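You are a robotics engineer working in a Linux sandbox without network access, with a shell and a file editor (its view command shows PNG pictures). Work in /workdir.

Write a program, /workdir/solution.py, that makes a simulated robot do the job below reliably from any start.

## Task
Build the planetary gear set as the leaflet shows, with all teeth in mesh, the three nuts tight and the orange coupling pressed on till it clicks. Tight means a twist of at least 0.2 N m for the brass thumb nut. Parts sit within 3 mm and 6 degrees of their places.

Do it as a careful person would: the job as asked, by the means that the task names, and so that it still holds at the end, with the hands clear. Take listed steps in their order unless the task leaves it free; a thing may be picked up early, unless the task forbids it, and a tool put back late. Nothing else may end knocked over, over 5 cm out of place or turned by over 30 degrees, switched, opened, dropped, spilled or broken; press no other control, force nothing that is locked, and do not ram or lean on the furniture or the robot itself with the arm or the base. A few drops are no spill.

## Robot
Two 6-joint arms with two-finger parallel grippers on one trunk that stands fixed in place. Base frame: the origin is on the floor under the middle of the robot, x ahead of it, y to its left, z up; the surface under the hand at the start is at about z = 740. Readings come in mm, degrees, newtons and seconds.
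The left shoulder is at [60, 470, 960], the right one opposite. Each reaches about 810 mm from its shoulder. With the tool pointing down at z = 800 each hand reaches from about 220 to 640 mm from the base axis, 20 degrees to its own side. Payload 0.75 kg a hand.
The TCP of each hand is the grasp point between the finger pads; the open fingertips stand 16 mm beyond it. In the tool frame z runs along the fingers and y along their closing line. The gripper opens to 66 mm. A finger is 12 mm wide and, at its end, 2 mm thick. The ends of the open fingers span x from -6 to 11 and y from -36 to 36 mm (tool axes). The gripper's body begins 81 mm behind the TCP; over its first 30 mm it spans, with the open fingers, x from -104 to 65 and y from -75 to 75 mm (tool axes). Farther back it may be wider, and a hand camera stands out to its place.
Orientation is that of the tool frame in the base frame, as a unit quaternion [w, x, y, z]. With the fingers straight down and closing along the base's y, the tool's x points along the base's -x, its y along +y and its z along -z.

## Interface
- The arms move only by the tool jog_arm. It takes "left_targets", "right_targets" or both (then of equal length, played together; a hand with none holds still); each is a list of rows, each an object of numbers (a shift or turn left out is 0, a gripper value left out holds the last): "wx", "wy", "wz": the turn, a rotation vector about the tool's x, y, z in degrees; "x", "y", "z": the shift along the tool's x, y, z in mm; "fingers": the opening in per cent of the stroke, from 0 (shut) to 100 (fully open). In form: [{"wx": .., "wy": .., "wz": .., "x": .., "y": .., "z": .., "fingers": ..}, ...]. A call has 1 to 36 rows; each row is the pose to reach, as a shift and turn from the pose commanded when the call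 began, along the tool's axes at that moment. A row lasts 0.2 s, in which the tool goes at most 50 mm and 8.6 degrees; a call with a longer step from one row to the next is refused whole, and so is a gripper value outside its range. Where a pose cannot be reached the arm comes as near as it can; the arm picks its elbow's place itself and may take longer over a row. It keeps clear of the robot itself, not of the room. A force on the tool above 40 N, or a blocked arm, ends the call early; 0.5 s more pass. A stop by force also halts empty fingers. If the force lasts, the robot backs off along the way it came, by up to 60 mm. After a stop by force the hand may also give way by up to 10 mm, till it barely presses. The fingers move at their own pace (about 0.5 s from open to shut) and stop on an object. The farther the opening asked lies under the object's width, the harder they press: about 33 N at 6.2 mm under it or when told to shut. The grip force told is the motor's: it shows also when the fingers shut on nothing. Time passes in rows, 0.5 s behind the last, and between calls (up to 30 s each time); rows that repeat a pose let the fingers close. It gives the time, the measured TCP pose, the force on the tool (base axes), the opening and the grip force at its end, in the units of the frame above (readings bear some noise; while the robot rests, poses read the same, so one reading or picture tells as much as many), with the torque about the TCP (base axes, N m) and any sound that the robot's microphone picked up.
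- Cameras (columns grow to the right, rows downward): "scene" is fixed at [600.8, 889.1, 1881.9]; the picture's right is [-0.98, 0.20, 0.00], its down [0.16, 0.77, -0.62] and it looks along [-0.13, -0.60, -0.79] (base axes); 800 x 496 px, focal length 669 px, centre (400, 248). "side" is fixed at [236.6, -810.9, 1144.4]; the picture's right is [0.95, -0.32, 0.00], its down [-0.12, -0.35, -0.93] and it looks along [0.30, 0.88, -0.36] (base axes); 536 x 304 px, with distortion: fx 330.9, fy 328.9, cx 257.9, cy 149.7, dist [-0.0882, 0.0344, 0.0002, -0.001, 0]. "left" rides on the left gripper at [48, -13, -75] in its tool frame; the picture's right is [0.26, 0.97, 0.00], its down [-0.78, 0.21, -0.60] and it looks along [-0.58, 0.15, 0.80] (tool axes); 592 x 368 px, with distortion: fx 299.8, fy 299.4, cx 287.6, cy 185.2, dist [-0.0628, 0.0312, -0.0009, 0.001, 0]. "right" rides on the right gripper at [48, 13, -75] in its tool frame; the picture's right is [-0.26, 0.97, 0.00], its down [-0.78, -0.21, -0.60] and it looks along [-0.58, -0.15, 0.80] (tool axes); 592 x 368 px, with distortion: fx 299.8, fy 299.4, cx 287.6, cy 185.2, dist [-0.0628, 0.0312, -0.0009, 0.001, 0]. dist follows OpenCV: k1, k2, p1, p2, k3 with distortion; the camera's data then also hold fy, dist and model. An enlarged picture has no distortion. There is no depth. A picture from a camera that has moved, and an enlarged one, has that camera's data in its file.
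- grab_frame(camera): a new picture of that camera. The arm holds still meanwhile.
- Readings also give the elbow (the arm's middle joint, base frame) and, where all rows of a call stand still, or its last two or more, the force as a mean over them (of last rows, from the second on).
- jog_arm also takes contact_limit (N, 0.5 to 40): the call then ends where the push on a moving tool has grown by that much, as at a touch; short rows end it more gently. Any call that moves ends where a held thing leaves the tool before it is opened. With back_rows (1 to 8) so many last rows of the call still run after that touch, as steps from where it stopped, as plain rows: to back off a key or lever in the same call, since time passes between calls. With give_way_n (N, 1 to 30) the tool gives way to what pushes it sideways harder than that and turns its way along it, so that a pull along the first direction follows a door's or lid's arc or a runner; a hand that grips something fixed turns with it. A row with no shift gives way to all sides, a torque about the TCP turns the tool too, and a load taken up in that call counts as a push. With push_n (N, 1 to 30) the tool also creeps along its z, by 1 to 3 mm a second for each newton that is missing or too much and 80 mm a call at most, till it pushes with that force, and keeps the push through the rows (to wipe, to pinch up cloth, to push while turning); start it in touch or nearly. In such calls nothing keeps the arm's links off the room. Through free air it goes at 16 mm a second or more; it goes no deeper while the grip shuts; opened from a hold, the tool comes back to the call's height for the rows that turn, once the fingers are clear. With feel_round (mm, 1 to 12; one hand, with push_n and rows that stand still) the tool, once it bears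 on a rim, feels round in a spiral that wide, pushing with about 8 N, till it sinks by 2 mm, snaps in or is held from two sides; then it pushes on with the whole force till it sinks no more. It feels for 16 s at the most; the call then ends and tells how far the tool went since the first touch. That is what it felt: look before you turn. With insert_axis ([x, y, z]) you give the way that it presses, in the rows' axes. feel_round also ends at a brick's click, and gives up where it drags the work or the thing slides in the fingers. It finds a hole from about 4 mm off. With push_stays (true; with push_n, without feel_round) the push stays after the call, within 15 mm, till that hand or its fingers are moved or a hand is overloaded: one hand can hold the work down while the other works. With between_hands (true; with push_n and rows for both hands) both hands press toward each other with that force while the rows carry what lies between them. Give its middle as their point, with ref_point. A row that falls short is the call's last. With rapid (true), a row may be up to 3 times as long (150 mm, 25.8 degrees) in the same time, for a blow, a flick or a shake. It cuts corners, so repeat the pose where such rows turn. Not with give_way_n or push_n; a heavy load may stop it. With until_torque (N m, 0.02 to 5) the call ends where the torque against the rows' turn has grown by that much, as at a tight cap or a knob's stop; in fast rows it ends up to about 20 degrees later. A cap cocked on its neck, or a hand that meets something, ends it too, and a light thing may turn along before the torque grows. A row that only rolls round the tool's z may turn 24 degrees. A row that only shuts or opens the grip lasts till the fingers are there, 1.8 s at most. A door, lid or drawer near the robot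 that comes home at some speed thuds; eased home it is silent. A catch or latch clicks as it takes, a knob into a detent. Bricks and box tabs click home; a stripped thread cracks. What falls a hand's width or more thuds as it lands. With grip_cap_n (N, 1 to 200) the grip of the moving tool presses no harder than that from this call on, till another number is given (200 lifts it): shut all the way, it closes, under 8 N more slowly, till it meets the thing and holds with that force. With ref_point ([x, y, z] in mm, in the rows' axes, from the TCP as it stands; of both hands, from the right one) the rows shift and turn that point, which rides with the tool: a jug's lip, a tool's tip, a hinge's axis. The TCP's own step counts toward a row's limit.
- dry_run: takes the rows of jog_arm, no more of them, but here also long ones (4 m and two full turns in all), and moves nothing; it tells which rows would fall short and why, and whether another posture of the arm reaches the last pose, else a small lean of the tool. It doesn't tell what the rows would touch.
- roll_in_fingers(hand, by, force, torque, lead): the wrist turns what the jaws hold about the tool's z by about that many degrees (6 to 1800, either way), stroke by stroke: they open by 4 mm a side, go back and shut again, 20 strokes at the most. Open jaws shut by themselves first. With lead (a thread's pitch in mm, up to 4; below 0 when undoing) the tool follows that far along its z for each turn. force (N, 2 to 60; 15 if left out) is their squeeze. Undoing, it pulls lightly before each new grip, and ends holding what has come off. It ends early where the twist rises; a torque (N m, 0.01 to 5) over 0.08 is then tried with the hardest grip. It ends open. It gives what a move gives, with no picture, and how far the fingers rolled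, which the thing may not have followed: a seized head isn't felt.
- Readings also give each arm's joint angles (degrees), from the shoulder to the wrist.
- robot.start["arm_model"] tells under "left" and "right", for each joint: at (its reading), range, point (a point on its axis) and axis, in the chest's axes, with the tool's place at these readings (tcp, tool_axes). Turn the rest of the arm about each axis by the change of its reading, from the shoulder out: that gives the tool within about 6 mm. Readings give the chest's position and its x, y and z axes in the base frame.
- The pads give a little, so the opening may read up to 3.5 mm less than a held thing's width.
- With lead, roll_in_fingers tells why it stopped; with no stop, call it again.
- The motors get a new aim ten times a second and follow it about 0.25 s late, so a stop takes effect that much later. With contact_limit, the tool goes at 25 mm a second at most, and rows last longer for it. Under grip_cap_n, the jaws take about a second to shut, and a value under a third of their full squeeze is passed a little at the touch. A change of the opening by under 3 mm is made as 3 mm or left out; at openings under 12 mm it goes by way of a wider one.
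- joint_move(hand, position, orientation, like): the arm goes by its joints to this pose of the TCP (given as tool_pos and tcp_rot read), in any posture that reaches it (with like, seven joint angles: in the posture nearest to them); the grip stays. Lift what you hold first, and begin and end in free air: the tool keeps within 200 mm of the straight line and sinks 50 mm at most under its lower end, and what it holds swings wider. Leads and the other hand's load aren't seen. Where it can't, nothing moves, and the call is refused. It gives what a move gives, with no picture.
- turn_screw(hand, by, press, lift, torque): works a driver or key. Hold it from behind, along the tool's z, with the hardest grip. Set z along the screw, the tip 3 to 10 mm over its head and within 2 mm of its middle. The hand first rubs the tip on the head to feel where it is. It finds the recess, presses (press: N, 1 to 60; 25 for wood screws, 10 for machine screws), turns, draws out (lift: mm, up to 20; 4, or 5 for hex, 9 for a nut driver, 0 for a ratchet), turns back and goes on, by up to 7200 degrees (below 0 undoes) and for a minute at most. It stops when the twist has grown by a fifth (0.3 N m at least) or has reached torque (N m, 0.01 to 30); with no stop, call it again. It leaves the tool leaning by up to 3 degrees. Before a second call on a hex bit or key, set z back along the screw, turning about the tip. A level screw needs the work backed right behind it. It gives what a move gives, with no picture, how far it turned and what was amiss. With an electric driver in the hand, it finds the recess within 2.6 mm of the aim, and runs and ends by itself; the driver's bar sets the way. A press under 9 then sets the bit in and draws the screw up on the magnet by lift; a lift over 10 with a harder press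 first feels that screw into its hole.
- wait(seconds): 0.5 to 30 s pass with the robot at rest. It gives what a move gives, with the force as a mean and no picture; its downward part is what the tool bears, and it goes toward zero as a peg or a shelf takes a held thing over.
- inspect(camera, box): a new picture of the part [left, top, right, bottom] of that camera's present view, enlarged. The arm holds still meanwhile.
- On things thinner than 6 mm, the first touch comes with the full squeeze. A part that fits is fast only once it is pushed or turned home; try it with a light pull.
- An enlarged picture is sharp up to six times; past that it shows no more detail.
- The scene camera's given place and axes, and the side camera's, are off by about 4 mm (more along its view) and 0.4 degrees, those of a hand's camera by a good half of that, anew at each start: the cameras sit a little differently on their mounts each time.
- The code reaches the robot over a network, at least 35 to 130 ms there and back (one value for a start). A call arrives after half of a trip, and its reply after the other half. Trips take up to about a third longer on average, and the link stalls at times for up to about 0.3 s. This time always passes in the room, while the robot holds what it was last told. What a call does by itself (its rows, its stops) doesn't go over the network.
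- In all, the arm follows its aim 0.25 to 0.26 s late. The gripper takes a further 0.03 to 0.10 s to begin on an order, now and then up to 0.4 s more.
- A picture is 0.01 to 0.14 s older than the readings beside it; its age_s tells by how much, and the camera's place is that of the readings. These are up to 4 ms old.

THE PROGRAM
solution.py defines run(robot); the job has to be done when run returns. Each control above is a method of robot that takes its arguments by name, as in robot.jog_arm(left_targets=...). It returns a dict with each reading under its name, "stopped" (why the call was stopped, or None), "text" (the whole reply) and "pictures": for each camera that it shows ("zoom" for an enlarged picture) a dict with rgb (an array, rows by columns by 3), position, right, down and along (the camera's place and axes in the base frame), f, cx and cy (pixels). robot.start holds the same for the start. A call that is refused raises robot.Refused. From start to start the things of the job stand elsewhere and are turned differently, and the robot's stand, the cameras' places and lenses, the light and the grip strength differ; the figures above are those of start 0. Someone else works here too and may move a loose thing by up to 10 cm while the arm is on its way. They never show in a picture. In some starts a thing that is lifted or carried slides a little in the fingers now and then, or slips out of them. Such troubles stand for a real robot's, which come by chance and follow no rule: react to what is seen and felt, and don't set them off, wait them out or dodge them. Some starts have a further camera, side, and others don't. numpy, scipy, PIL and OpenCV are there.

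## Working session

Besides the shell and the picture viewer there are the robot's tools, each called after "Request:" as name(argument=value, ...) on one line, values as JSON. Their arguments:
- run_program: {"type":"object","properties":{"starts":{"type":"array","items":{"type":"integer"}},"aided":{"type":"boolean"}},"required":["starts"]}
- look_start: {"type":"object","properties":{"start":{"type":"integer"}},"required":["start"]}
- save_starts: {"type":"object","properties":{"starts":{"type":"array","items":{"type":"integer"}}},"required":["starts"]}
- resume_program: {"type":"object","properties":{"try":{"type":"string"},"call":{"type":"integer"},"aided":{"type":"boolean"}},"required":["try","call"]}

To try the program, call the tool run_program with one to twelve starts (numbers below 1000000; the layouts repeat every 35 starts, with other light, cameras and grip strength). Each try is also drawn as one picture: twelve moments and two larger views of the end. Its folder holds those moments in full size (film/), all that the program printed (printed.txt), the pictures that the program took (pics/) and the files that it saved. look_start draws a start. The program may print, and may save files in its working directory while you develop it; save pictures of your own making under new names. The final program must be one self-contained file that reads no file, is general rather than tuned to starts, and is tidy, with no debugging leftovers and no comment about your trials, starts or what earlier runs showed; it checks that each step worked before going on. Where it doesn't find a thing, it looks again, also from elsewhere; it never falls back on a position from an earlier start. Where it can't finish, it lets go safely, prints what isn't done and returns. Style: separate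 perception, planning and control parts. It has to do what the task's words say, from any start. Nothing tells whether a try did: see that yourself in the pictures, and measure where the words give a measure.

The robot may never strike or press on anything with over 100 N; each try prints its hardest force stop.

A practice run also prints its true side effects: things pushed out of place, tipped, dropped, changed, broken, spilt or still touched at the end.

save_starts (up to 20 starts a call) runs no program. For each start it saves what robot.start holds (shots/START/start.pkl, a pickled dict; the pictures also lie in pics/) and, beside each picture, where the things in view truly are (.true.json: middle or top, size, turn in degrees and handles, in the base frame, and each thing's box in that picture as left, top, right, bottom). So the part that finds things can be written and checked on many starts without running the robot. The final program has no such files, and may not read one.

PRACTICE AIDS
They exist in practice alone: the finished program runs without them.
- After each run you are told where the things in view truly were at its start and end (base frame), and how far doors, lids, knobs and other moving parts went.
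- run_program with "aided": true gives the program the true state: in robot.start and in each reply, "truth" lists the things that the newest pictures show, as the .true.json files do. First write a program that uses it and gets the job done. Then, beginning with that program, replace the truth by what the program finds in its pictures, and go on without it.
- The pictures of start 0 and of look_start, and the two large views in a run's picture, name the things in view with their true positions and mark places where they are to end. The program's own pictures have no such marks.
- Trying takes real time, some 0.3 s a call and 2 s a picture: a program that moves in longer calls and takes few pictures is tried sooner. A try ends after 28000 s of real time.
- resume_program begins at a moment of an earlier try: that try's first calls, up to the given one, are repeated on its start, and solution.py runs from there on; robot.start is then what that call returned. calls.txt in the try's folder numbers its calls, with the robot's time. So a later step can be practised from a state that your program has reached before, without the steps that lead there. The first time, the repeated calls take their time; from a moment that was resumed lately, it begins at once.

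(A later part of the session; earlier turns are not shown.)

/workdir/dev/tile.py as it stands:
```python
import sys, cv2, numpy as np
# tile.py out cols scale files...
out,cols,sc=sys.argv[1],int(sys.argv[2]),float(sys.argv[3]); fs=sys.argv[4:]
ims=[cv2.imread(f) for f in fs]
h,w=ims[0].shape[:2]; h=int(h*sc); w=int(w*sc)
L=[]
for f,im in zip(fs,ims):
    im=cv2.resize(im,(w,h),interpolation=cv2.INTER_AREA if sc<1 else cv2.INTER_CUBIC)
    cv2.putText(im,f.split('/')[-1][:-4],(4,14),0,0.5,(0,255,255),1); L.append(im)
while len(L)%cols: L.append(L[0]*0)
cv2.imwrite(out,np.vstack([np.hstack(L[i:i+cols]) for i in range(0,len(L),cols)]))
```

Request:
run_program(starts=[0,16,26], aided=true)

```text
start 0: the program ran to its end; ended at 194 s after 179 calls; force stops 0; side effects: none; picture: runs/010_start0/film.png
truly, at the start (base frame, mm): gear housing middle [489.0, 44.0, 790.0], turned -92.0 degrees; large bearing middle [431.0, 230.0, 746.0], turned -111.0 degrees; planet carrier middle [472.0, 442.0, 762.0], turned 176.0 degrees; planet pin middle [543.0, 169.0, 756.0], turned -72.0 degrees; bronze bush middle [491.0, 276.0, 749.0], turned 170.0 degrees; planet gear middle [297.0, 392.0, 748.0], turned -13.0 degrees; planet pin middle [671.0, 353.0, 756.0], turned -100.0 degrees; bronze bush middle [373.0, 359.0, 749.0], turned -44.0 degrees; planet gear middle [324.0, -14.0, 748.0], turned -109.0 degrees; planet pin middle [438.0, 351.0, 756.0], turned 20.0 degrees; bronze bush middle [477.0, 369.0, 749.0], turned 54.0 degrees; planet gear middle [404.0, 308.0, 748.0], turned 176.0 degrees; ring gear middle [522.0, -142.0, 749.0], turned 6.0 degrees; sun gear shaft middle [278.0, 331.0, 775.0], turned 134.0 degrees; carrier top middle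 [599.0, -301.0, 745.0], turned 168.0 degrees; housing cover middle [318.0, -160.0, 756.0], turned -86.0 degrees
truly, at the end (base frame, mm): gear housing middle [448.0, 84.0, 790.0], turned -92.0 degrees; large bearing middle [431.0, 230.0, 746.0], turned -111.0 degrees; planet carrier middle [472.0, 442.0, 762.0], turned 176.0 degrees; planet pin middle [543.0, 169.0, 756.0], turned -72.0 degrees; bronze bush middle [491.0, 276.0, 749.0], turned 170.0 degrees; planet gear middle [297.0, 392.0, 748.0], turned -13.0 degrees; planet pin middle [671.0, 353.0, 756.0], turned -100.0 degrees; bronze bush middle [373.0, 359.0, 749.0], turned -44.0 degrees; planet gear middle [324.0, -14.0, 748.0], turned -109.0 degrees; planet pin middle [438.0, 351.0, 756.0], turned 20.0 degrees; bronze bush middle [477.0, 369.0, 749.0], turned 54.0 degrees; planet gear middle [404.0, 308.0, 748.0], turned 176.0 degrees; ring gear middle [522.0, -142.0, 749.0], turned 6.0 degrees; sun gear shaft middle [278.0, 331.0, 775.0], turned 134.0 degrees; carrier top middle [599.0, -301.0, 745.0], turned 168.0 degrees; housing cover middle [318.0, -160.0, 756.0], turned -86.0 degrees
['stopped', 'text', '2.46 times; it has an f, cx and cy of its own', 'truth', 'pictures']
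 left t 176.7 cmd [485.5  47.5 788. ] err [-2.1 -0.3  2.1] rot [ 0.04  0.14 -0.14] F [-1.3, 1.9, 11.6] T [0.31, 0.25, -0.04] w 0.0 None
 left t 178.5 cmd [471.3  61.6 788. ] err [ 6.6 -7.8  2.5] rot [-1.41 -1.28 -0.17] F [19.6, -19.5, 0.2] T [0.08, 0.02, -0.02] w 0.0 None
 left t 180.3 cmd [457.1  75.7 788. ] err [10.4 -9.1  8.4] rot [-2.38 -1.56  0.9 ] F [21.4, -21.7, 2.9] T [0.19, 0.24, 0.11] w 0.0 None
 left t 182.2 cmd [442.9  89.8 788. ] err [ 14.7 -12.5  12.5] rot [-2.8  -2.58  0.27] F [25.1, -24.5, 1.6] T [0.19, 0.07, 0.02] w 0.0 None
 left t 184.0 cmd [428.7 103.9 788. ] err [ 17.  -14.7  16.1] rot [-3.23 -3.03  0.22] F [24.9, -26.0, 2.8] T [0.09, -0.02, 0.02] w 0.0 None
 left t 185.8 cmd [414.5 118.  788. ] err [ 18.8 -16.3  19.8] rot [-3.56 -3.53  0.2 ] F [23.8, -23.0, 5.2] T [0.04, -0.01, -0.04] w 0.0 None
 left t 187.6 cmd [400.3 132.1 788. ] err [ 20.9 -18.5  23.7] rot [-4.14 -4.07  0.11] F [24.5, -25.0, 7.0] T [-0.07, -0.14, -0.04] w 0.0 None
 left t 189.5 cmd [386.1 146.2 788. ] err [-0.3  1.8 -4.2] rot [0.42 0.52 0.06] F [1.8, -1.9, 1.8] T [0.21, 0.17, -0.03] w 0.0 None

start 16: the program ran to its end; ended at 186 s after 179 calls; force stops 1, the hardest at 40 N; side effects: none; picture: runs/010_start16/film.png
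truly, at the start (base frame, mm): gear housing middle [484.0, -35.0, 790.0], turned -84.0 degrees; large bearing middle [300.0, -51.0, 746.0], turned -62.0 degrees; planet carrier middle [548.0, 226.0, 767.0], turned -94.0 degrees; planet pin middle [362.0, 16.0, 756.0], turned 2.0 degrees; bronze bush middle [358.0, -119.0, 749.0], turned 72.0 degrees; planet gear middle [649.0, 316.0, 748.0], turned 17.0 degrees; planet pin middle [368.0, -27.0, 756.0], turned -103.0 degrees; bronze bush middle [475.0, 247.0, 749.0], turned -155.0 degrees; planet gear middle [475.0, 332.0, 748.0], turned 4.0 degrees; planet pin middle [259.0, 190.0, 756.0], turned -40.0 degrees; bronze bush middle [284.0, 89.0, 749.0], turned 88.0 degrees; planet gear middle [360.0, 224.0, 748.0], turned -44.0 degrees; ring gear middle [509.0, -230.0, 749.0], turned -89.0 degrees; sun gear shaft middle [272.0, 22.0, 775.0], turned -61.0 degrees; carrier top middle [608.0, -378.0, 745.0], turned -114.0 degrees; housing cover middle [336.0, -247.0, 756.0], turned -70.0 degrees
truly, at the end (base frame, mm): gear housing middle [459.0, -6.0, 790.0], turned -83.0 degrees; large bearing middle [300.0, -51.0, 746.0], turned -62.0 degrees; planet carrier middle [548.0, 236.0, 767.0], turned -95.0 degrees; planet pin middle [362.0, 16.0, 756.0], turned 2.0 degrees; bronze bush middle [358.0, -119.0, 749.0], turned 72.0 degrees; planet gear middle [649.0, 316.0, 748.0], turned 17.0 degrees; planet pin middle [368.0, -27.0, 756.0], turned -103.0 degrees; bronze bush middle [475.0, 247.0, 749.0], turned -155.0 degrees; planet gear middle [475.0, 332.0, 748.0], turned 4.0 degrees; planet pin middle [259.0, 190.0, 756.0], turned -40.0 degrees; bronze bush middle [284.0, 89.0, 749.0], turned 88.0 degrees; planet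 gear middle [360.0, 224.0, 748.0], turned -44.0 degrees; ring gear middle [509.0, -230.0, 749.0], turned -89.0 degrees; sun gear shaft middle [272.0, 22.0, 775.0], turned -61.0 degrees; carrier top middle [608.0, -378.0, 745.0], turned -114.0 degrees; housing cover middle [336.0, -247.0, 756.0], turned -70.0 degrees
['stopped', 'text', '2.37 times; it has an f, cx and cy of its own', 'truth', 'pictures']
 left t 170.2 cmd [480.8 -31.2 788. ] err [-1.7  1.3  1.6] rot [ 0.24  0.24 -0.28] F [-7.0, 8.7, 10.7] T [0.25, 0.16, 0.01] w 0.0 None
 left t 172.0 cmd [467.9 -15.9 788. ] err [ 6.4 -8.7  2.4] rot [-1.72 -1.58 -0.5 ] F [24.9, -30.6, -1.6] T [-0.1, -0.09, -0.04] w 0.0 None
 left t 172.8 cmd [ 4.551e+02 -5.000e-01  7.880e+02] err [ 16.6 -24.5   5.8] rot [-2.02 -1.69 -0.52] F [-9.4, 11.4, 1.5] T [-0.24, -0.1, 0.02] w 0.0 stopped in row 2 (left hand): the force on the tool passed its limit at 40 N (the readings are from after the stop); the commanded pose is now the measured one
 left t 174.7 cmd [458.8  -9.7 793.8] err [ 4.1 -5.8 -0.4] rot [-0.51 -0.73 -0.47] F [14.5, -17.9, -0.9] T [0.2, 0.14, -0.04] w 0.0 None
 left t 176.5 cmd [446.    5.6 793.8] err [  8.9 -12.1   7.1] rot [-1.82 -2.11 -0.98] F [22.8, -28.1, -4.8] T [0.05, 0.05, -0.13] w 0.0 None
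 left t 178.3 cmd [433.1  21.  793.8] err [ 11.5 -14.3  12.4] rot [-2.56 -2.65 -0.62] F [22.1, -27.2, -1.9] T [-0.09, -0.05, -0.12] w 0.0 None
 left t 180.3 cmd [420.3  36.3 793.8] err [ 13.9 -16.6  16.9] rot [-3.12 -3.   -0.53] F [23.1, -27.7, -0.7] T [-0.17, -0.11, -0.04] w 0.0 None
 left t 182.1 cmd [407.4  51.6 793.8] err [ 3.  -2.2  2.4] rot [-0.36 -0.5  -0.07] F [2.6, -3.2, 2.7] T [0.14, 0.14, -0.03] w 0.0 None

start 26: the program crashed; ended at 159 s after 165 calls; force stops 0; side effects: none; picture: runs/010_start26/film.png
truly, at the start (base frame, mm): gear housing middle [505.0, -49.0, 790.0], turned -91.0 degrees; large bearing middle [427.0, 128.0, 746.0], turned 83.0 degrees; planet carrier middle [732.0, 251.0, 762.0], turned -97.0 degrees; planet pin middle [669.0, 244.0, 756.0], turned 93.0 degrees; bronze bush middle [635.0, -161.0, 749.0], turned -175.0 degrees; planet gear middle [312.0, 217.0, 748.0], turned -145.0 degrees; planet pin middle [415.0, 328.0, 756.0], turned -12.0 degrees; bronze bush middle [401.0, 202.0, 749.0], turned -96.0 degrees; planet gear middle [389.0, 269.0, 748.0], turned 86.0 degrees; planet pin middle [364.0, -28.0, 756.0], turned -48.0 degrees; bronze bush middle [449.0, 199.0, 749.0], turned 147.0 degrees; planet gear middle [628.0, 200.0, 748.0], turned -110.0 degrees; ring gear middle [516.0, -265.0, 749.0], turned -88.0 degrees; sun gear shaft middle [382.0, 19.0, 775.0], turned 179.0 degrees; carrier top middle [674.0, -339.0, 745.0], turned -21.0 degrees; housing cover middle [330.0, -265.0, 756.0], turned 39.0 degrees
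truly, at the end (base frame, mm): gear housing middle [505.0, -49.0, 790.0], turned -91.0 degrees; large bearing middle [427.0, 128.0, 746.0], turned 83.0 degrees; planet carrier middle [732.0, 251.0, 762.0], turned -97.0 degrees; planet pin middle [669.0, 244.0, 756.0], turned 93.0 degrees; bronze bush middle [635.0, -161.0, 749.0], turned -175.0 degrees; planet gear middle [312.0, 217.0, 748.0], turned -145.0 degrees; planet pin middle [415.0, 328.0, 756.0], turned -12.0 degrees; bronze bush middle [401.0, 202.0, 749.0], turned -96.0 degrees; planet gear middle [389.0, 269.0, 748.0], turned 86.0 degrees; planet pin middle [364.0, -28.0, 756.0], turned -48.0 degrees; bronze bush middle [449.0, 199.0, 749.0], turned 147.0 degrees; planet gear middle [628.0, 200.0, 748.0], turned -110.0 degrees; ring gear middle [516.0, -265.0, 749.0], turned -88.0 degrees; sun gear shaft middle [382.0, 19.0, 775.0], turned 179.0 degrees; carrier top middle [674.0, -339.0, 745.0], turned -21.0 degrees; housing cover middle [330.0, -265.0, 756.0], turned 39.0 degrees
['stopped', 'text', '1.84 times; it has an f, cx and cy of its own', 'truth', 'pictures']
Traceback (most recent call last):
  File "solution.py", line 108, in run
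    jmove(A,[*(H[:2]+d*5),890],R); A.go([*(H[:2]+d*5),788],step=12,fingers=0); A.show()
    ~~~~~^^^^^^^^^^^^^^^^^^^^^^^^
  File "solution.py", line 46, in jmove
    A.r=A.robot.joint_move(hand=A.side,position=[float(v) for v in P],orientation=R2quat(R)); A.p=np.array(P,float); A.R=R
        ~~~~~~~~~~~~~~~~~~^^^^^^^^^^^^^^^^^^^^^^^^^^^^^^^^^^^^^^^^^^^^^^^^^^^^^^^^^^^^^^^^^^
Refused: it found no way there; nothing moved
```

```bash
cd /workdir; python3 dev/tile.py v/a.png 2 1.1 $(ls runs/010_start0/pics/*zoom.png | sed -n '1,2p') $(ls runs/010_start16/pics/*zoom.png | sed -n '1,2p');  python3 dev/tile.py v/b.png 4 0.7 $(ls runs/010_start0/pics/*zoom.png | sed -n '3,6p;15,18p;29,32p')
```

```text
(no output)
```

View /workdir/v/a.png

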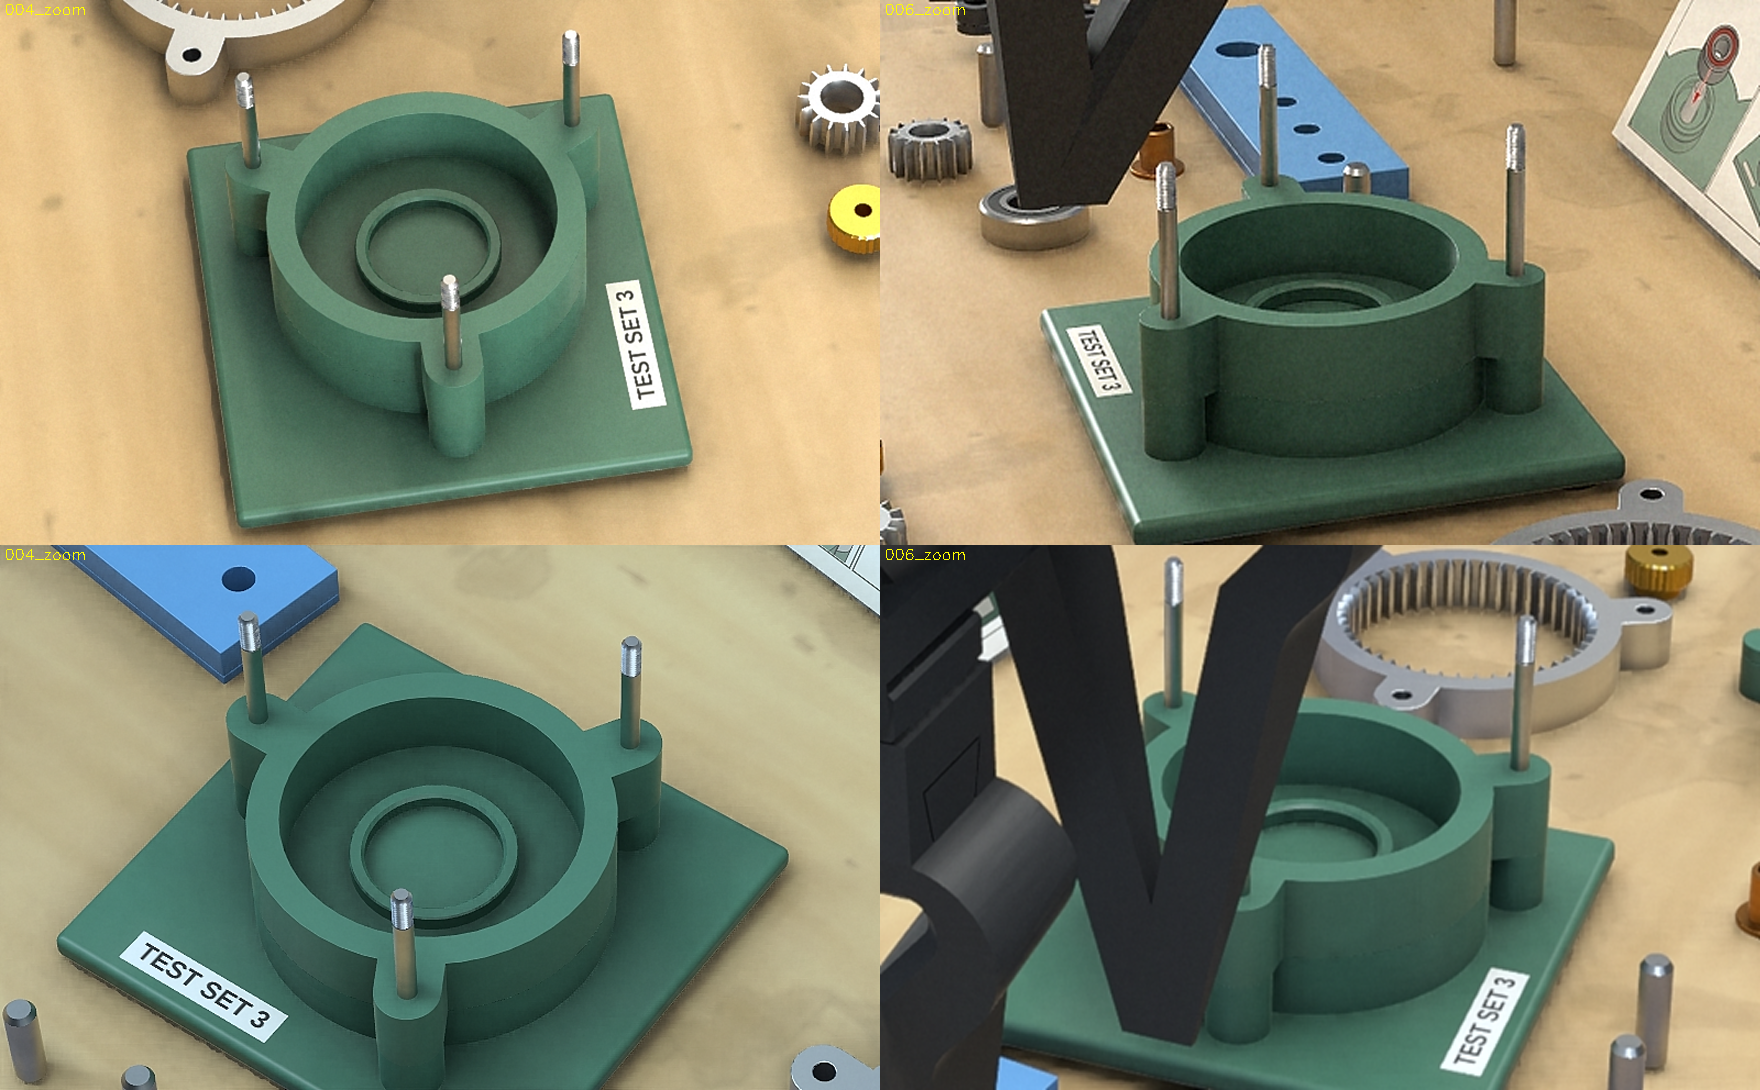

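View /workdir/v/b.png

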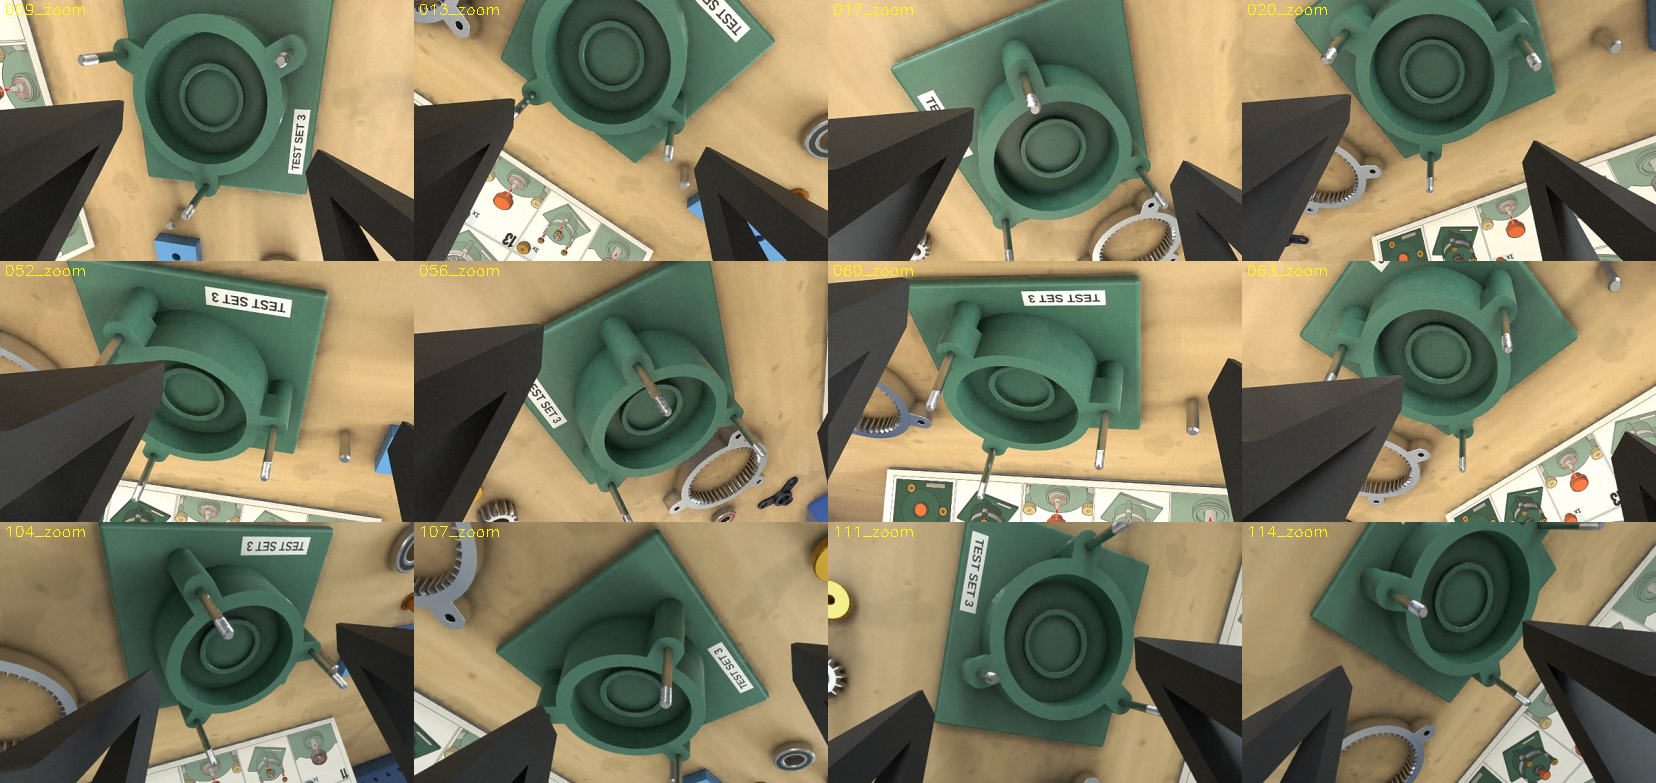

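```bash
mkdir -p /workdir/src; cd /workdir; cat > src/a_geometry.py <<'E'
"""Builds the planetary gear set with two soft arms and their hand cameras.

Parts of the file: geometry, the parts' shapes, perception, planning, control, and the job itself.
Lengths are in mm and angles in degrees unless a name says otherwise. A pose is a 4 x 4 matrix.
"""
import itertools
import math

import cv2
import numpy as np
from scipy.spatial.transform import Rotation

cv2.setNumThreads(1)

# ======================================================================== geometry

UP = np.array([0.0, 0.0, 1.0])


def turn(vector):
    """Rotation matrix of a rotation vector given in degrees."""
    return cv2.Rodrigues(np.radians(np.asarray(vector, float)))[0]


def turn_vector(matrix):
    """Rotation vector, in degrees, of a rotation matrix."""
    return Rotation.from_matrix(matrix).as_rotvec(degrees=True)


def about_x(angle):
    return turn([angle, 0, 0])


def about_y(angle):
    return turn([0, angle, 0])


def about_z(angle):
    return turn([0, 0, angle])


def pose(rotation=None, position=(0, 0, 0)):
    matrix = np.eye(4)
    if rotation is not None:
        matrix[:3, :3] = rotation
    matrix[:3, 3] = position
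    return matrix


def inverse(matrix):
    return pose(matrix[:3, :3].T, -matrix[:3, :3].T @ matrix[:3, 3])


def apply(matrix, points):
    return np.asarray(points, float) @ matrix[:3, :3].T + matrix[:3, 3]


def shifted(matrix, by):
    return pose(matrix[:3, :3], matrix[:3, 3] + by)


def twist_pose(twist):
    """Pose of a shift and a rotation vector, given as six numbers."""
    return pose(turn(twist[3:]), twist[:3])


def pose_twist(matrix):
    return np.r_[matrix[:3, 3], turn_vector(matrix[:3, :3])]


def unit(vector):
    vector = np.asarray(vector, float)
    return vector / max(np.linalg.norm(vector), 1e-9)


def polar(radius, angle, z=0.0):
    return np.array([radius * math.cos(math.radians(angle)), radius * math.sin(math.radians(angle)), z])


def bearing_of(vector):
    return math.degrees(math.atan2(vector[1], vector[0]))


def yaw_of(matrix):
    return bearing_of(matrix[:3, 0])


def wrap(angle, period=360.0):
    return (angle + period / 2) % period - period / 2


def angle_between(a, b):
    return math.degrees(math.acos(np.clip(unit(a) @ unit(b), -1, 1)))


def aligning(a, b):
    """The smallest rotation that takes direction a to direction b."""
    return turn(unit(np.cross(a, b)) * angle_between(a, b))


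def upright(position, yaw=0.0):
    return pose(about_z(yaw), position)

E
cat > dev/fitcore.py <<'E'
class Shape:
    """What a thing looks like: its sharp edges, its round posts and the solids that hide them."""

    def __init__(self):
        self.points, self.tangents, self.tags = np.zeros((0, 3)), np.zeros((0, 3)), []
        self.posts, self.solids = [], []

    def _add(self, points, tangents, tag):
        self.points = np.vstack([self.points, points])
        self.tangents = np.vstack([self.tangents, tangents])
        self.tags += [tag] * len(points)

    def arc(self, radius, z, centre=(0, 0), start=0.0, end=360.0, count=40, tag=''):
        angles = np.radians(start + (end - start) * (np.arange(count) + 0.5) / count)
        out = np.stack([np.cos(angles), np.sin(angles), 0 * angles], 1)
        self._add(out * radius + [centre[0], centre[1], z], np.cross(UP, out), tag)

    def line(self, a, b, count=6, tag=''):
        a, b = np.asarray(a, float), np.asarray(b, float)
        steps = (np.arange(count)[:, None] + 0.5) / count
        self._add(a + steps * (b - a), np.tile(unit(b - a), (count, 1)), tag)

    def post(self, radius, low, high, centre=(0, 0), count=6, tag=''):
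        self.posts.append((centre[0], centre[1], radius, low, high, count, tag))

    def solid(self, radius, low, high, centre=(0, 0), bore=0.0):
        self.solids.append((centre[0], centre[1], bore, radius, low, high))

    def edges_from(self, eye):
        """Edge points and their tangents, with the posts' outlines as seen from eye."""
        points, tangents, tags = [self.points], [self.tangents], list(self.tags)
        for x, y, radius, low, high, count, tag in self.posts:
            distance = math.hypot(eye[0] - x, eye[1] - y)
            spread = math.degrees(math.acos(min(radius / max(distance, 1e-6), 1.0)))
            for side in (-1, 1):
                foot = polar(radius, bearing_of([eye[0] - x, eye[1] - y]) + side * spread) + [x, y, 0]
                points.append(foot + np.outer(low + (high - low) * (np.arange(count) + 0.5) / count, UP))
                tangents.append(np.tile(UP, (count, 1)))
                tags += [tag] * count
        return np.vstack(points), np.vstack(tangents), tags

    def hides(self, points, eye, margin=-0.25):
        """Which of the points (in this shape's frame) lie behind one of its solids."""
        if not self.solids:
            return np.zeros(len(points), bool)
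        x, y, bore, radius, low, high = np.array(self.solids).T[:, :, None]
        ray = eye - points
        rise = np.where(np.abs(ray[:, 2]) < 1e-6, 1e-6, ray[:, 2])
        first, last = (low - margin - points[:, 2]) / rise, (high + margin - points[:, 2]) / rise
        first, last = np.maximum(np.minimum(first, last), 0), np.minimum(np.maximum(first, last), 1)
        px, py = points[:, 0] - x, points[:, 1] - y
        closest = np.clip(-(px * ray[:, 0] + py * ray[:, 1]) / (ray[:, 0] ** 2 + ray[:, 1] ** 2 + 1e-9), first, last)

        def off_axis(t):
            return np.hypot(px + t * ray[:, 0], py + t * ray[:, 1])

        farthest = np.maximum(off_axis(first), off_axis(last))
        return ((first < last) & (off_axis(closest) < radius + margin) & (farthest > bore - margin)).any(0)


class Picture:
    def __init__(self, data):
        self.rgb = data['rgb']
        self.f, self.centre = float(data['f']), np.array([data['cx'] - 0.5, data['cy'] - 0.5])
        axes = np.array([data['right'], data['down'], data['along']], float).T
        self.told = pose(Rotation.from_matrix(axes).as_matrix(), data['position'])
        self.tone = cv2.GaussianBlur(np.log(self.rgb.astype(np.float32) + 20), (0, 0), 0.9)
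        self.mask = np.zeros(self.rgb.shape[:2], np.uint8)
        self._directions = {}

    def pixels(self, points):
        return points[..., :2] / np.maximum(points[..., 2:], 1.0) * self.f + self.centre

    def ray(self, pixel):
        return np.r_[(np.asarray(pixel) - self.centre) / self.f, 1.0]

    def is_open(self, pixels):
        height, width = self.mask.shape
        x, y = np.round(pixels).astype(int).T
        inside = (x > 2) & (x < width - 3) & (y > 2) & (y < height - 3)
        return inside & (self.mask[np.clip(y, 0, height - 1), np.clip(x, 0, width - 1)] == 0)

    def directions(self, shrink):
        """Doubled edge direction at each pixel of the shrunk picture; its length tells how clear the edge is."""
        if shrink not in self._directions:
            tone = cv2.resize(self.tone, None, fx=1 / shrink, fy=1 / shrink, interpolation=cv2.INTER_AREA)
            gx, gy = cv2.Sobel(tone, -1, 1, 0, scale=0.125), cv2.Sobel(tone, -1, 0, 1, scale=0.125)
            xx, yy, xy = (gx * gx).sum(2), (gy * gy).sum(2), (gx * gy).sum(2)
            field = np.dstack([xx - yy, 2 * xy]) / (xx + yy + 0.03 ** 2)[..., None]
            field[cv2.resize(self.mask, tone.shape[1::-1], interpolation=cv2.INTER_NEAREST) > 0] = 0
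            self._directions[shrink] = field
        return self._directions[shrink]

    def outline(self, shape, placed, hiders=()):
        eye = inverse(placed)[:3, 3]
        points, tangents, _ = shape.edges_from(eye)
        in_camera = apply(placed, points)
        pixels = self.pixels(in_camera)
        along = self.pixels(in_camera + 0.1 * tangents @ placed[:3, :3].T) - pixels
        normals = along[:, ::-1] * [1, -1] / np.maximum(np.linalg.norm(along, axis=1), 1e-9)[:, None]
        seen = ~shape.hides(points, eye) & (in_camera[:, 2] > 10)
        for other, where in hiders:
            back = inverse(where)
            seen &= ~other.hides(apply(back, in_camera), back[:3, 3])
        return points, pixels, normals, seen

    def edge_offsets(self, pixels, normals, reach):
        """Offset along each normal to the likeliest edge within reach, and how clear that edge is."""
        span = int(math.ceil(reach)) + 2
        steps = np.arange(-span, span + 0.1, 0.5, dtype=np.float32)
        profile = 0
        for side in (-1.5, 0, 1.5):
            start = pixels + side * normals[:, ::-1] * [1, -1]
            grid = (start[:, None] + steps[None, :, None] * normals[:, None]).astype(np.float32)
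            profile = profile + cv2.remap(self.tone, grid, None, cv2.INTER_LINEAR, borderMode=cv2.BORDER_REPLICATE)
        slope = np.linalg.norm(profile[:, 2:] - profile[:, :-2], axis=2) / 3
        before, here, after, steps = slope[:, :-2], slope[:, 1:-1], slope[:, 2:], steps[2:-2]
        clear = here ** 2 / (here ** 2 + 0.03 ** 2)
        merit = np.where((here >= before) & (here > after), clear * here ** 0.25 * np.exp(-(steps / reach) ** 2), 0)
        best, rows = merit.argmax(1), np.arange(len(pixels))
        before, here, after = before[rows, best], here[rows, best], after[rows, best]
        fine = 0.25 * (before - after) / np.minimum(before - 2 * here + after, -1e-9)
        return steps[best] + np.clip(fine, -0.25, 0.25), clear[rows, best] * (merit[rows, best] > 0)


def slide(picture, shape, guesses, reach, shrink=2, hiders=(), keep=3):
    """Slides each guessed pose across the picture, by up to reach pixels; gives the best matches."""
    field, found = picture.directions(shrink), []
    span = int(reach / shrink) + 1
    for guess in guesses:
        _, pixels, normals, seen = picture.outline(shape, guess, hiders)
        pixels, normals = (pixels[seen] + 0.5) / shrink - 0.5, normals[seen]
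        near = (np.abs(pixels - np.array(field.shape[1::-1]) / 2) < np.array(field.shape[1::-1]) / 2 + span).all(1)
        if near.sum() < 8:
            continue
        cells, normals = np.round(pixels[near]).astype(int), normals[near]
        low, high = cells.min(0), cells.max(0) + 1
        template = np.zeros((high[1] - low[1], high[0] - low[0], 2), np.float32)
        doubled = np.stack([normals[:, 0] ** 2 - normals[:, 1] ** 2, 2 * normals[:, 0] * normals[:, 1]], 1)
        np.add.at(template, (cells[:, 1] - low[1], cells[:, 0] - low[0]), doubled)
        window = cv2.warpAffine(field, np.float32([[1, 0, span - low[0]], [0, 1, span - low[1]]]),
                                tuple(int(v) for v in high - low + 2 * span), flags=cv2.INTER_NEAREST)
        scores = cv2.matchTemplate(window, template, cv2.TM_CCORR) / seen.sum()
        middle = apply(guess, shape.points.mean(0))
        for _ in range(keep):
            _, score, _, peak = cv2.minMaxLoc(scores)
            cv2.circle(scores, peak, 2, -1.0, -1)
            target = picture.ray(picture.pixels(middle) + (np.array(peak) - span) * shrink) * middle[2]
            found.append((score, shifted(guess, target - middle)))
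    return sorted(found, key=lambda match: -match[0])[:keep]


def pixel_jacobian(picture, placed, points, normals):
    """How a twist of the shape, in its own frame, moves each edge point along its normal."""
    in_camera = apply(placed, points)
    depth = in_camera[:, 2:]
    pull = np.hstack([normals, -(normals * in_camera[:, :2]).sum(1, keepdims=True) / depth]) * picture.f / depth
    pull = pull @ placed[:3, :3]
    return np.hstack([pull, np.radians(np.cross(points, pull))])


def refine(picture, shape, placed, prior=None, spread=(20, 20, 20, 5, 5, 20), reaches=(6, 4, 3, 2, 2), hiders=()):
    prior = placed if prior is None else prior
    stiffness = np.diag(1 / np.square(np.asarray(spread, float)))
    information, score, count = np.zeros((6, 6)), 0.0, 0
    for reach in reaches:
        points, pixels, normals, seen = picture.outline(shape, placed, hiders)
        seen &= picture.is_open(pixels)
        count = seen.sum()
        if count < 8:
            return placed, 0.0, np.zeros((6, 6)), count
        offsets, clear = picture.edge_offsets(pixels[seen], normals[seen], reach)
        jacobian = pixel_jacobian(picture, placed, points[seen], normals[seen])
        drift, step = pose_twist(inverse(prior) @ placed), np.zeros(6)
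        for scale in (reach, 0.6 * reach, 0.35 * reach):
            misfit = offsets - jacobian @ step
            weights = clear / (1 + (misfit / scale) ** 2) ** 2
            information = jacobian.T @ (jacobian * weights[:, None])
            step = np.linalg.solve(information + stiffness, jacobian.T @ (weights * offsets) - stiffness @ drift)
        placed = placed @ twist_pose(step)
        score = float(np.mean(clear * np.exp(-(offsets - jacobian @ step) ** 2)))
    return placed, score, information, count


def draw(picture, shape, placed, image=None, colour=(255, 0, 255), hiders=(), zoom=1):
    image = cv2.resize(picture.rgb[:, :, ::-1], None, fx=zoom, fy=zoom, interpolation=cv2.INTER_CUBIC) if image is None else image
    _, pixels, normals, seen = picture.outline(shape, placed, hiders)
    seen &= picture.is_open(pixels)
    for p in pixels[seen]:
        cv2.circle(image, tuple(np.round(((p + 0.5) * zoom - 0.5) * 8).astype(int)), 6, colour, -1, cv2.LINE_AA, 3)
    return image


def load(png):
    import json
    d = json.load(open(png[:-4] + '.json')); d['rgb'] = cv2.imread(png)[:, :, ::-1]
    return Picture(d)


def tile(ims, cols, out, scale=1):
    h, w = ims[0].shape[:2]; h = int(h * scale); w = int(w * scale)
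    L = [cv2.resize(i, (w, h), interpolation=cv2.INTER_AREA) for i in ims]
    while len(L) % cols: L.append(L[0] * 0)
    cv2.imwrite(out, np.vstack([np.hstack(L[i:i + cols]) for i in range(0, len(L), cols)]))
np.set_printoptions(linewidth=200, suppress=True, precision=2)
E
cat src/a_geometry.py dev/fitcore.py > dev/fc.py
cat > dev/t.py <<'E'
from fc import *
from scipy.optimize import least_squares
# hand-picked points in the four fixed-camera zooms (tile coordinates, scale 1.1 of 800x496)
def px(p,x,y,col,row):
    h,w=p.rgb.shape[:2]; return np.array([(x-880*col)/880*w,(y-545*row)/545*h])
a=load('../runs/010_start0/pics/004_zoom.png'); b=load('../runs/010_start0/pics/006_zoom.png'); c=load('../runs/010_start16/pics/004_zoom.png')
def on(p,u,z):
    d=p.told[:3,:3]@p.ray(u); o=p.told[:3,3]; return o+d*(z-o[2])/d[2]
for p,col,row,tips,feet,corn in ((a,0,0,[(243,76),(571,34),(449,279)],[(252,165),(572,121),(453,365)],[(188,152),(611,95),(690,452),(241,516)]),(c,0,1,[(247,617),(631,641),(401,893)],[(257,718),(630,743),(406,993)],[(365,624),(787,851),(59,937)])):
    T=np.array([on(p,px(p,*t,col,row),841) for t in tips]); print(T,T.mean(0),np.linalg.norm(T-T.mean(0),axis=1))
    for t,f in zip(T,feet):
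        r=least_squares(lambda z:on(p,px(p,*f,col,row),z[0])[:2]-t[:2],[790]); print(r.x,r.fun)
    for z in (750,752): print(z,(np.array([on(p,px(p,*t,col,row),z) for t in corn])-T.mean(0))@about_z(-92 if p is a else -84))
E
cd dev; python3 t.py
```

```text
[[547.32 -12.72 841.  ]
 [431.32  -8.41 841.  ]
 [492.85  90.31 841.  ]] [490.5   23.06 841.  ] [67.15 67.03 67.29]
[792.01] [ 0.49 -0.03]
[793.27] [ 0.12 -0.02]
[792.44] [ 0.3  -0.04]
750 [[ 78.94  80.57 -91.  ]
 [ 79.58 -80.04 -91.  ]
 [-87.99 -79.61 -91.  ]
 [-88.17  79.36 -91.  ]]
752 [[ 77.26  80.57 -89.  ]
 [ 77.91 -79.76 -89.  ]
 [-89.37 -79.33 -89.  ]
 [-89.55  79.36 -89.  ]]
[[471.9   29.04 841.  ]
 [538.22 -63.45 841.  ]
 [425.71 -74.27 841.  ]] [478.61 -36.23 841.  ] [65.61 65.53 65.16]
[794.34] [-0.44  0.39]
[793.6] [-0.01  0.02]
[792.8] [-0.49  0.48]
750 [[-86.38  78.72 -91.  ]
 [ 78.49  77.66 -91.  ]
 [-88.17 -76.66 -91.  ]]
752 [[-85.26  77.37 -89.  ]
 [ 79.25  76.32 -89.  ]
 [-87.04 -77.67 -89.  ]]
```

```bash
cd /workdir/dev; cat >> fitcore.py <<'E'


def bundle(make, dims, free, items, rounds=3, reaches=(5, 3, 2), spread=(20,20,20,5,5,20)):
    """items: list of [picture, placed]; refines the free dims and all poses."""
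    dims = dict(dims)
    for rd in range(rounds):
        H = np.eye(len(free)) * 0.5; g = np.zeros(len(free)); scores = []
        shape = make(dims); alts = [make({**dims, k: dims[k] + 0.01}) for k in free]
        reach = reaches[min(rd, len(reaches) - 1)]
        for it in items:
            pic = it[0]
            it[1], sc, _, _ = refine(pic, shape, it[1], reaches=(reach, 2), spread=spread); scores.append(sc)
            pts, pix, nrm, seen = pic.outline(shape, it[1]); seen &= pic.is_open(pix)
            off, clear = pic.edge_offsets(pix[seen], nrm[seen], reach)
            J = pixel_jacobian(pic, it[1], pts[seen], nrm[seen])
            D = np.stack([((pic.outline(a, it[1])[1] - pix)[seen] * nrm[seen]).sum(1) / 0.01 for a in alts], 1)
            w = clear / (1 + (off / (0.6 * reach)) ** 2) ** 2
            A = J.T @ (J * w[:, None]) + np.diag(1 / np.square(np.array(spread, float))); B = J.T @ (D * w[:, None])
            H += D.T @ (D * w[:, None]) - B.T @ np.linalg.solve(A, B)
            g += D.T @ (w * off) - B.T @ np.linalg.solve(A, J.T @ (w * off))
        step = np.linalg.solve(H, g)
        for k, s in zip(free, step): dims[k] += float(np.clip(s, -1.5, 1.5))
    print({k: round(v, 2) for k, v in dims.items()}, 'sd', np.sqrt(np.diag(np.linalg.inv(H))), 'score', np.mean(scores))
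    return dims


def dark_mask(pic):
    rgb = cv2.GaussianBlur(pic.rgb.astype(np.float32), (0, 0), 1.5)
    m = ((rgb[..., 1] < 1.08 * rgb[..., 0] + 3) & (rgb.max(2) < 110) & (rgb[..., 0] - rgb[..., 2] < 22)).astype(np.uint8)
    m = cv2.morphologyEx(m, cv2.MORPH_OPEN, np.ones((15, 15), np.uint8))
    pic.mask = cv2.dilate(m, np.ones((7, 7), np.uint8))
E
cat ../src/a_geometry.py fitcore.py > fc.py
cat > hous.py <<'E'
from fc import *
import pickle
D0=dict(top=53,rin=46,rout=56,Rs=66,ear=10,stud=3,tip=101,seat=31,sin=22,sout=25,floor=27,x0=-87.5,x1=79.5,y1=79.5,plate=9,thread=88)
def housing(d):
    s=Shape()
    s.arc(d['rin'],d['top'],count=60); s.arc(d['rin'],d['floor'],count=30)
    s.arc(d['sin'],d['seat'],count=30); s.arc(d['sout'],d['seat'],count=30)
    for a in (60,180,300):
        s.arc(d['rout'],d['top'],start=a+12,end=a+108,count=18)
        c=polar(d['Rs'],a)
        s.arc(d['ear'],d['top'],c,a-90,a+90,8)
        s.post(d['stud'],d['top']+3,d['tip']-3,c,8)
        s.arc(d['stud'],d['top'],c,count=8)
        s.solid(d['stud'],d['top'],d['tip'],c); s.solid(d['ear'],10,d['top'],c); s.solid(d['ear'],35,d['top'],polar(57,a))
    C=[(d['x0'],-d['y1']),(d['x1'],-d['y1']),(d['x1'],d['y1']),(d['x0'],d['y1'])]
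    s.solid(d['rout'],10,d['top'],bore=d['rin']); s.solid(d['sout'],d['floor'],d['seat'],bore=d['sin'])
    s.post(d['rout'],12,d['top']-2)
    return s
TRUE={0:(489,44,-92),16:(484,-35,-84),26:(505,-49,-91)}
def world(st):
    x,y,a=TRUE[st]; return upright(np.array([x,y,740])+polar(4,a),a)
if __name__=='__main__':
  import time
  sh=housing(D0); items=[]; t=time.time()
  for st in (0,16,26):
    for e in pickle.load(open(f'../runs/010_start{st}/log.pkl','rb')):
        pic=Picture(e['pic']); dark_mask(pic)
        g=inverse(pic.told)@world(st)
        m=slide(pic,sh,[g@pose(about_z(a)) for a in (-4,0,4)],pic.f*0.13,shrink=4)
        res=[refine(pic,sh,p,reaches=(12,10,8,6,4,3,2)) for _,p in m]
        best=max(res,key=lambda r:r[1]); items.append([pic,best[0],st,e,best[1]])
    print(time.time()-t, np.array([i[4] for i in items[-52:]]))
  good=[i for i in items if i[4]>0.35]
  D=bundle(housing,D0,['top','rin','rout','ear','stud','seat','sin','sout','floor'][1:],good[::2],rounds=8,reaches=(8,8,6,5,4,3,2))
  sh=housing(D)
  for i in items: i[1],i[4],_,_=refine(i[0],sh,i[1],reaches=(8,6,4,3,2))
  print(np.array([i[4] for i in items]))
  tile([draw(i[0],sh,i[1]) for i in items[0:60:10]],3,'../v/a.png')
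  pickle.dump([(i[1],i[2],i[4]) for i in items],open('hous_fit.pkl','wb'))
E
python3 hous.py
```

```text
3.92830228805542 [0.72 0.68 0.7  0.7  0.68 0.69 0.68 0.71 0.73 0.73 0.69 0.69 0.68 0.73 0.73 0.67 0.73 0.76 0.73 0.76 0.69 0.73 0.68 0.76 0.72 0.66 0.67 0.68 0.69 0.62 0.68 0.67 0.73 0.66 0.69 0.7  0.68 0.72 0.67
 0.72 0.73 0.65 0.78 0.7  0.71 0.66 0.76 0.75 0.71 0.73 0.66 0.75]
7.902871608734131 [0.64 0.63 0.63 0.62 0.63 0.61 0.65 0.62 0.62 0.63 0.61 0.6  0.63 0.66 0.61 0.61 0.62 0.69 0.62 0.67 0.65 0.61 0.62 0.6  0.65 0.68 0.67 0.68 0.66 0.7  0.7  0.69 0.66 0.65 0.7  0.69 0.7  0.73 0.67
 0.68 0.68 0.78 0.68 0.71 0.69 0.65 0.72 0.68 0.74 0.69 0.74 0.67]
11.78812861442566 [0.7  0.71 0.69 0.74 0.65 0.69 0.7  0.69 0.71 0.68 0.64 0.64 0.67 0.73 0.76 0.73 0.77 0.74 0.72 0.74 0.75 0.82 0.69 0.75 0.63 0.75 0.72 0.72 0.7  0.69 0.73 0.71 0.76 0.73 0.78 0.72 0.66 0.68 0.71
 0.76 0.71 0.7  0.7  0.76 0.74 0.78 0.71 0.76 0.74 0.78 0.66 0.69]
{'top': 53, 'rin': 45.82, 'rout': 55.91, 'Rs': 66, 'ear': 9.89, 'stud': 2.88, 'tip': 101, 'seat': 31.26, 'sin': 23.5, 'sout': 23.81, 'floor': 29.36, 'x0': -87.5, 'x1': 79.5, 'y1': 79.5, 'plate': 9, 'thread': 88} sd [0.01 0.01 0.02 0.01 0.03 0.02 0.02 0.04] score 0.7619251743812908
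[0.69 0.65 0.73 0.68 0.69 0.76 0.77 0.75 0.68 0.63 0.74 0.73 0.77 0.78 0.76 0.72 0.65 0.76 0.65 0.75 0.78 0.75 0.72 0.78 0.77 0.76 0.8  0.78 0.67 0.74 0.79 0.76 0.79 0.79 0.8  0.81 0.77 0.78 0.78
 0.78 0.79 0.79 0.82 0.78 0.73 0.78 0.8  0.79 0.8  0.81 0.79 0.79 0.61 0.61 0.72 0.75 0.76 0.76 0.74 0.67 0.76 0.73 0.69 0.69 0.71 0.73 0.71 0.68 0.72 0.76 0.75 0.72 0.7  0.73 0.72 0.72 0.72 0.72
 0.79 0.8  0.78 0.79 0.81 0.78 0.77 0.68 0.79 0.7  0.79 0.68 0.78 0.78 0.79 0.8  0.78 0.78 0.8  0.66 0.8  0.79 0.67 0.8  0.78 0.78 0.79 0.82 0.81 0.8  0.71 0.78 0.78 0.79 0.78 0.76 0.71 0.71 0.75
 0.79 0.81 0.83 0.8  0.79 0.79 0.8  0.79 0.82 0.76 0.79 0.78 0.81 0.83 0.8  0.79 0.69 0.81 0.73 0.81 0.67 0.81 0.81 0.77 0.72 0.79 0.81 0.81 0.78 0.79 0.7  0.82 0.82 0.8  0.82 0.8  0.81 0.77 0.8 ]
```

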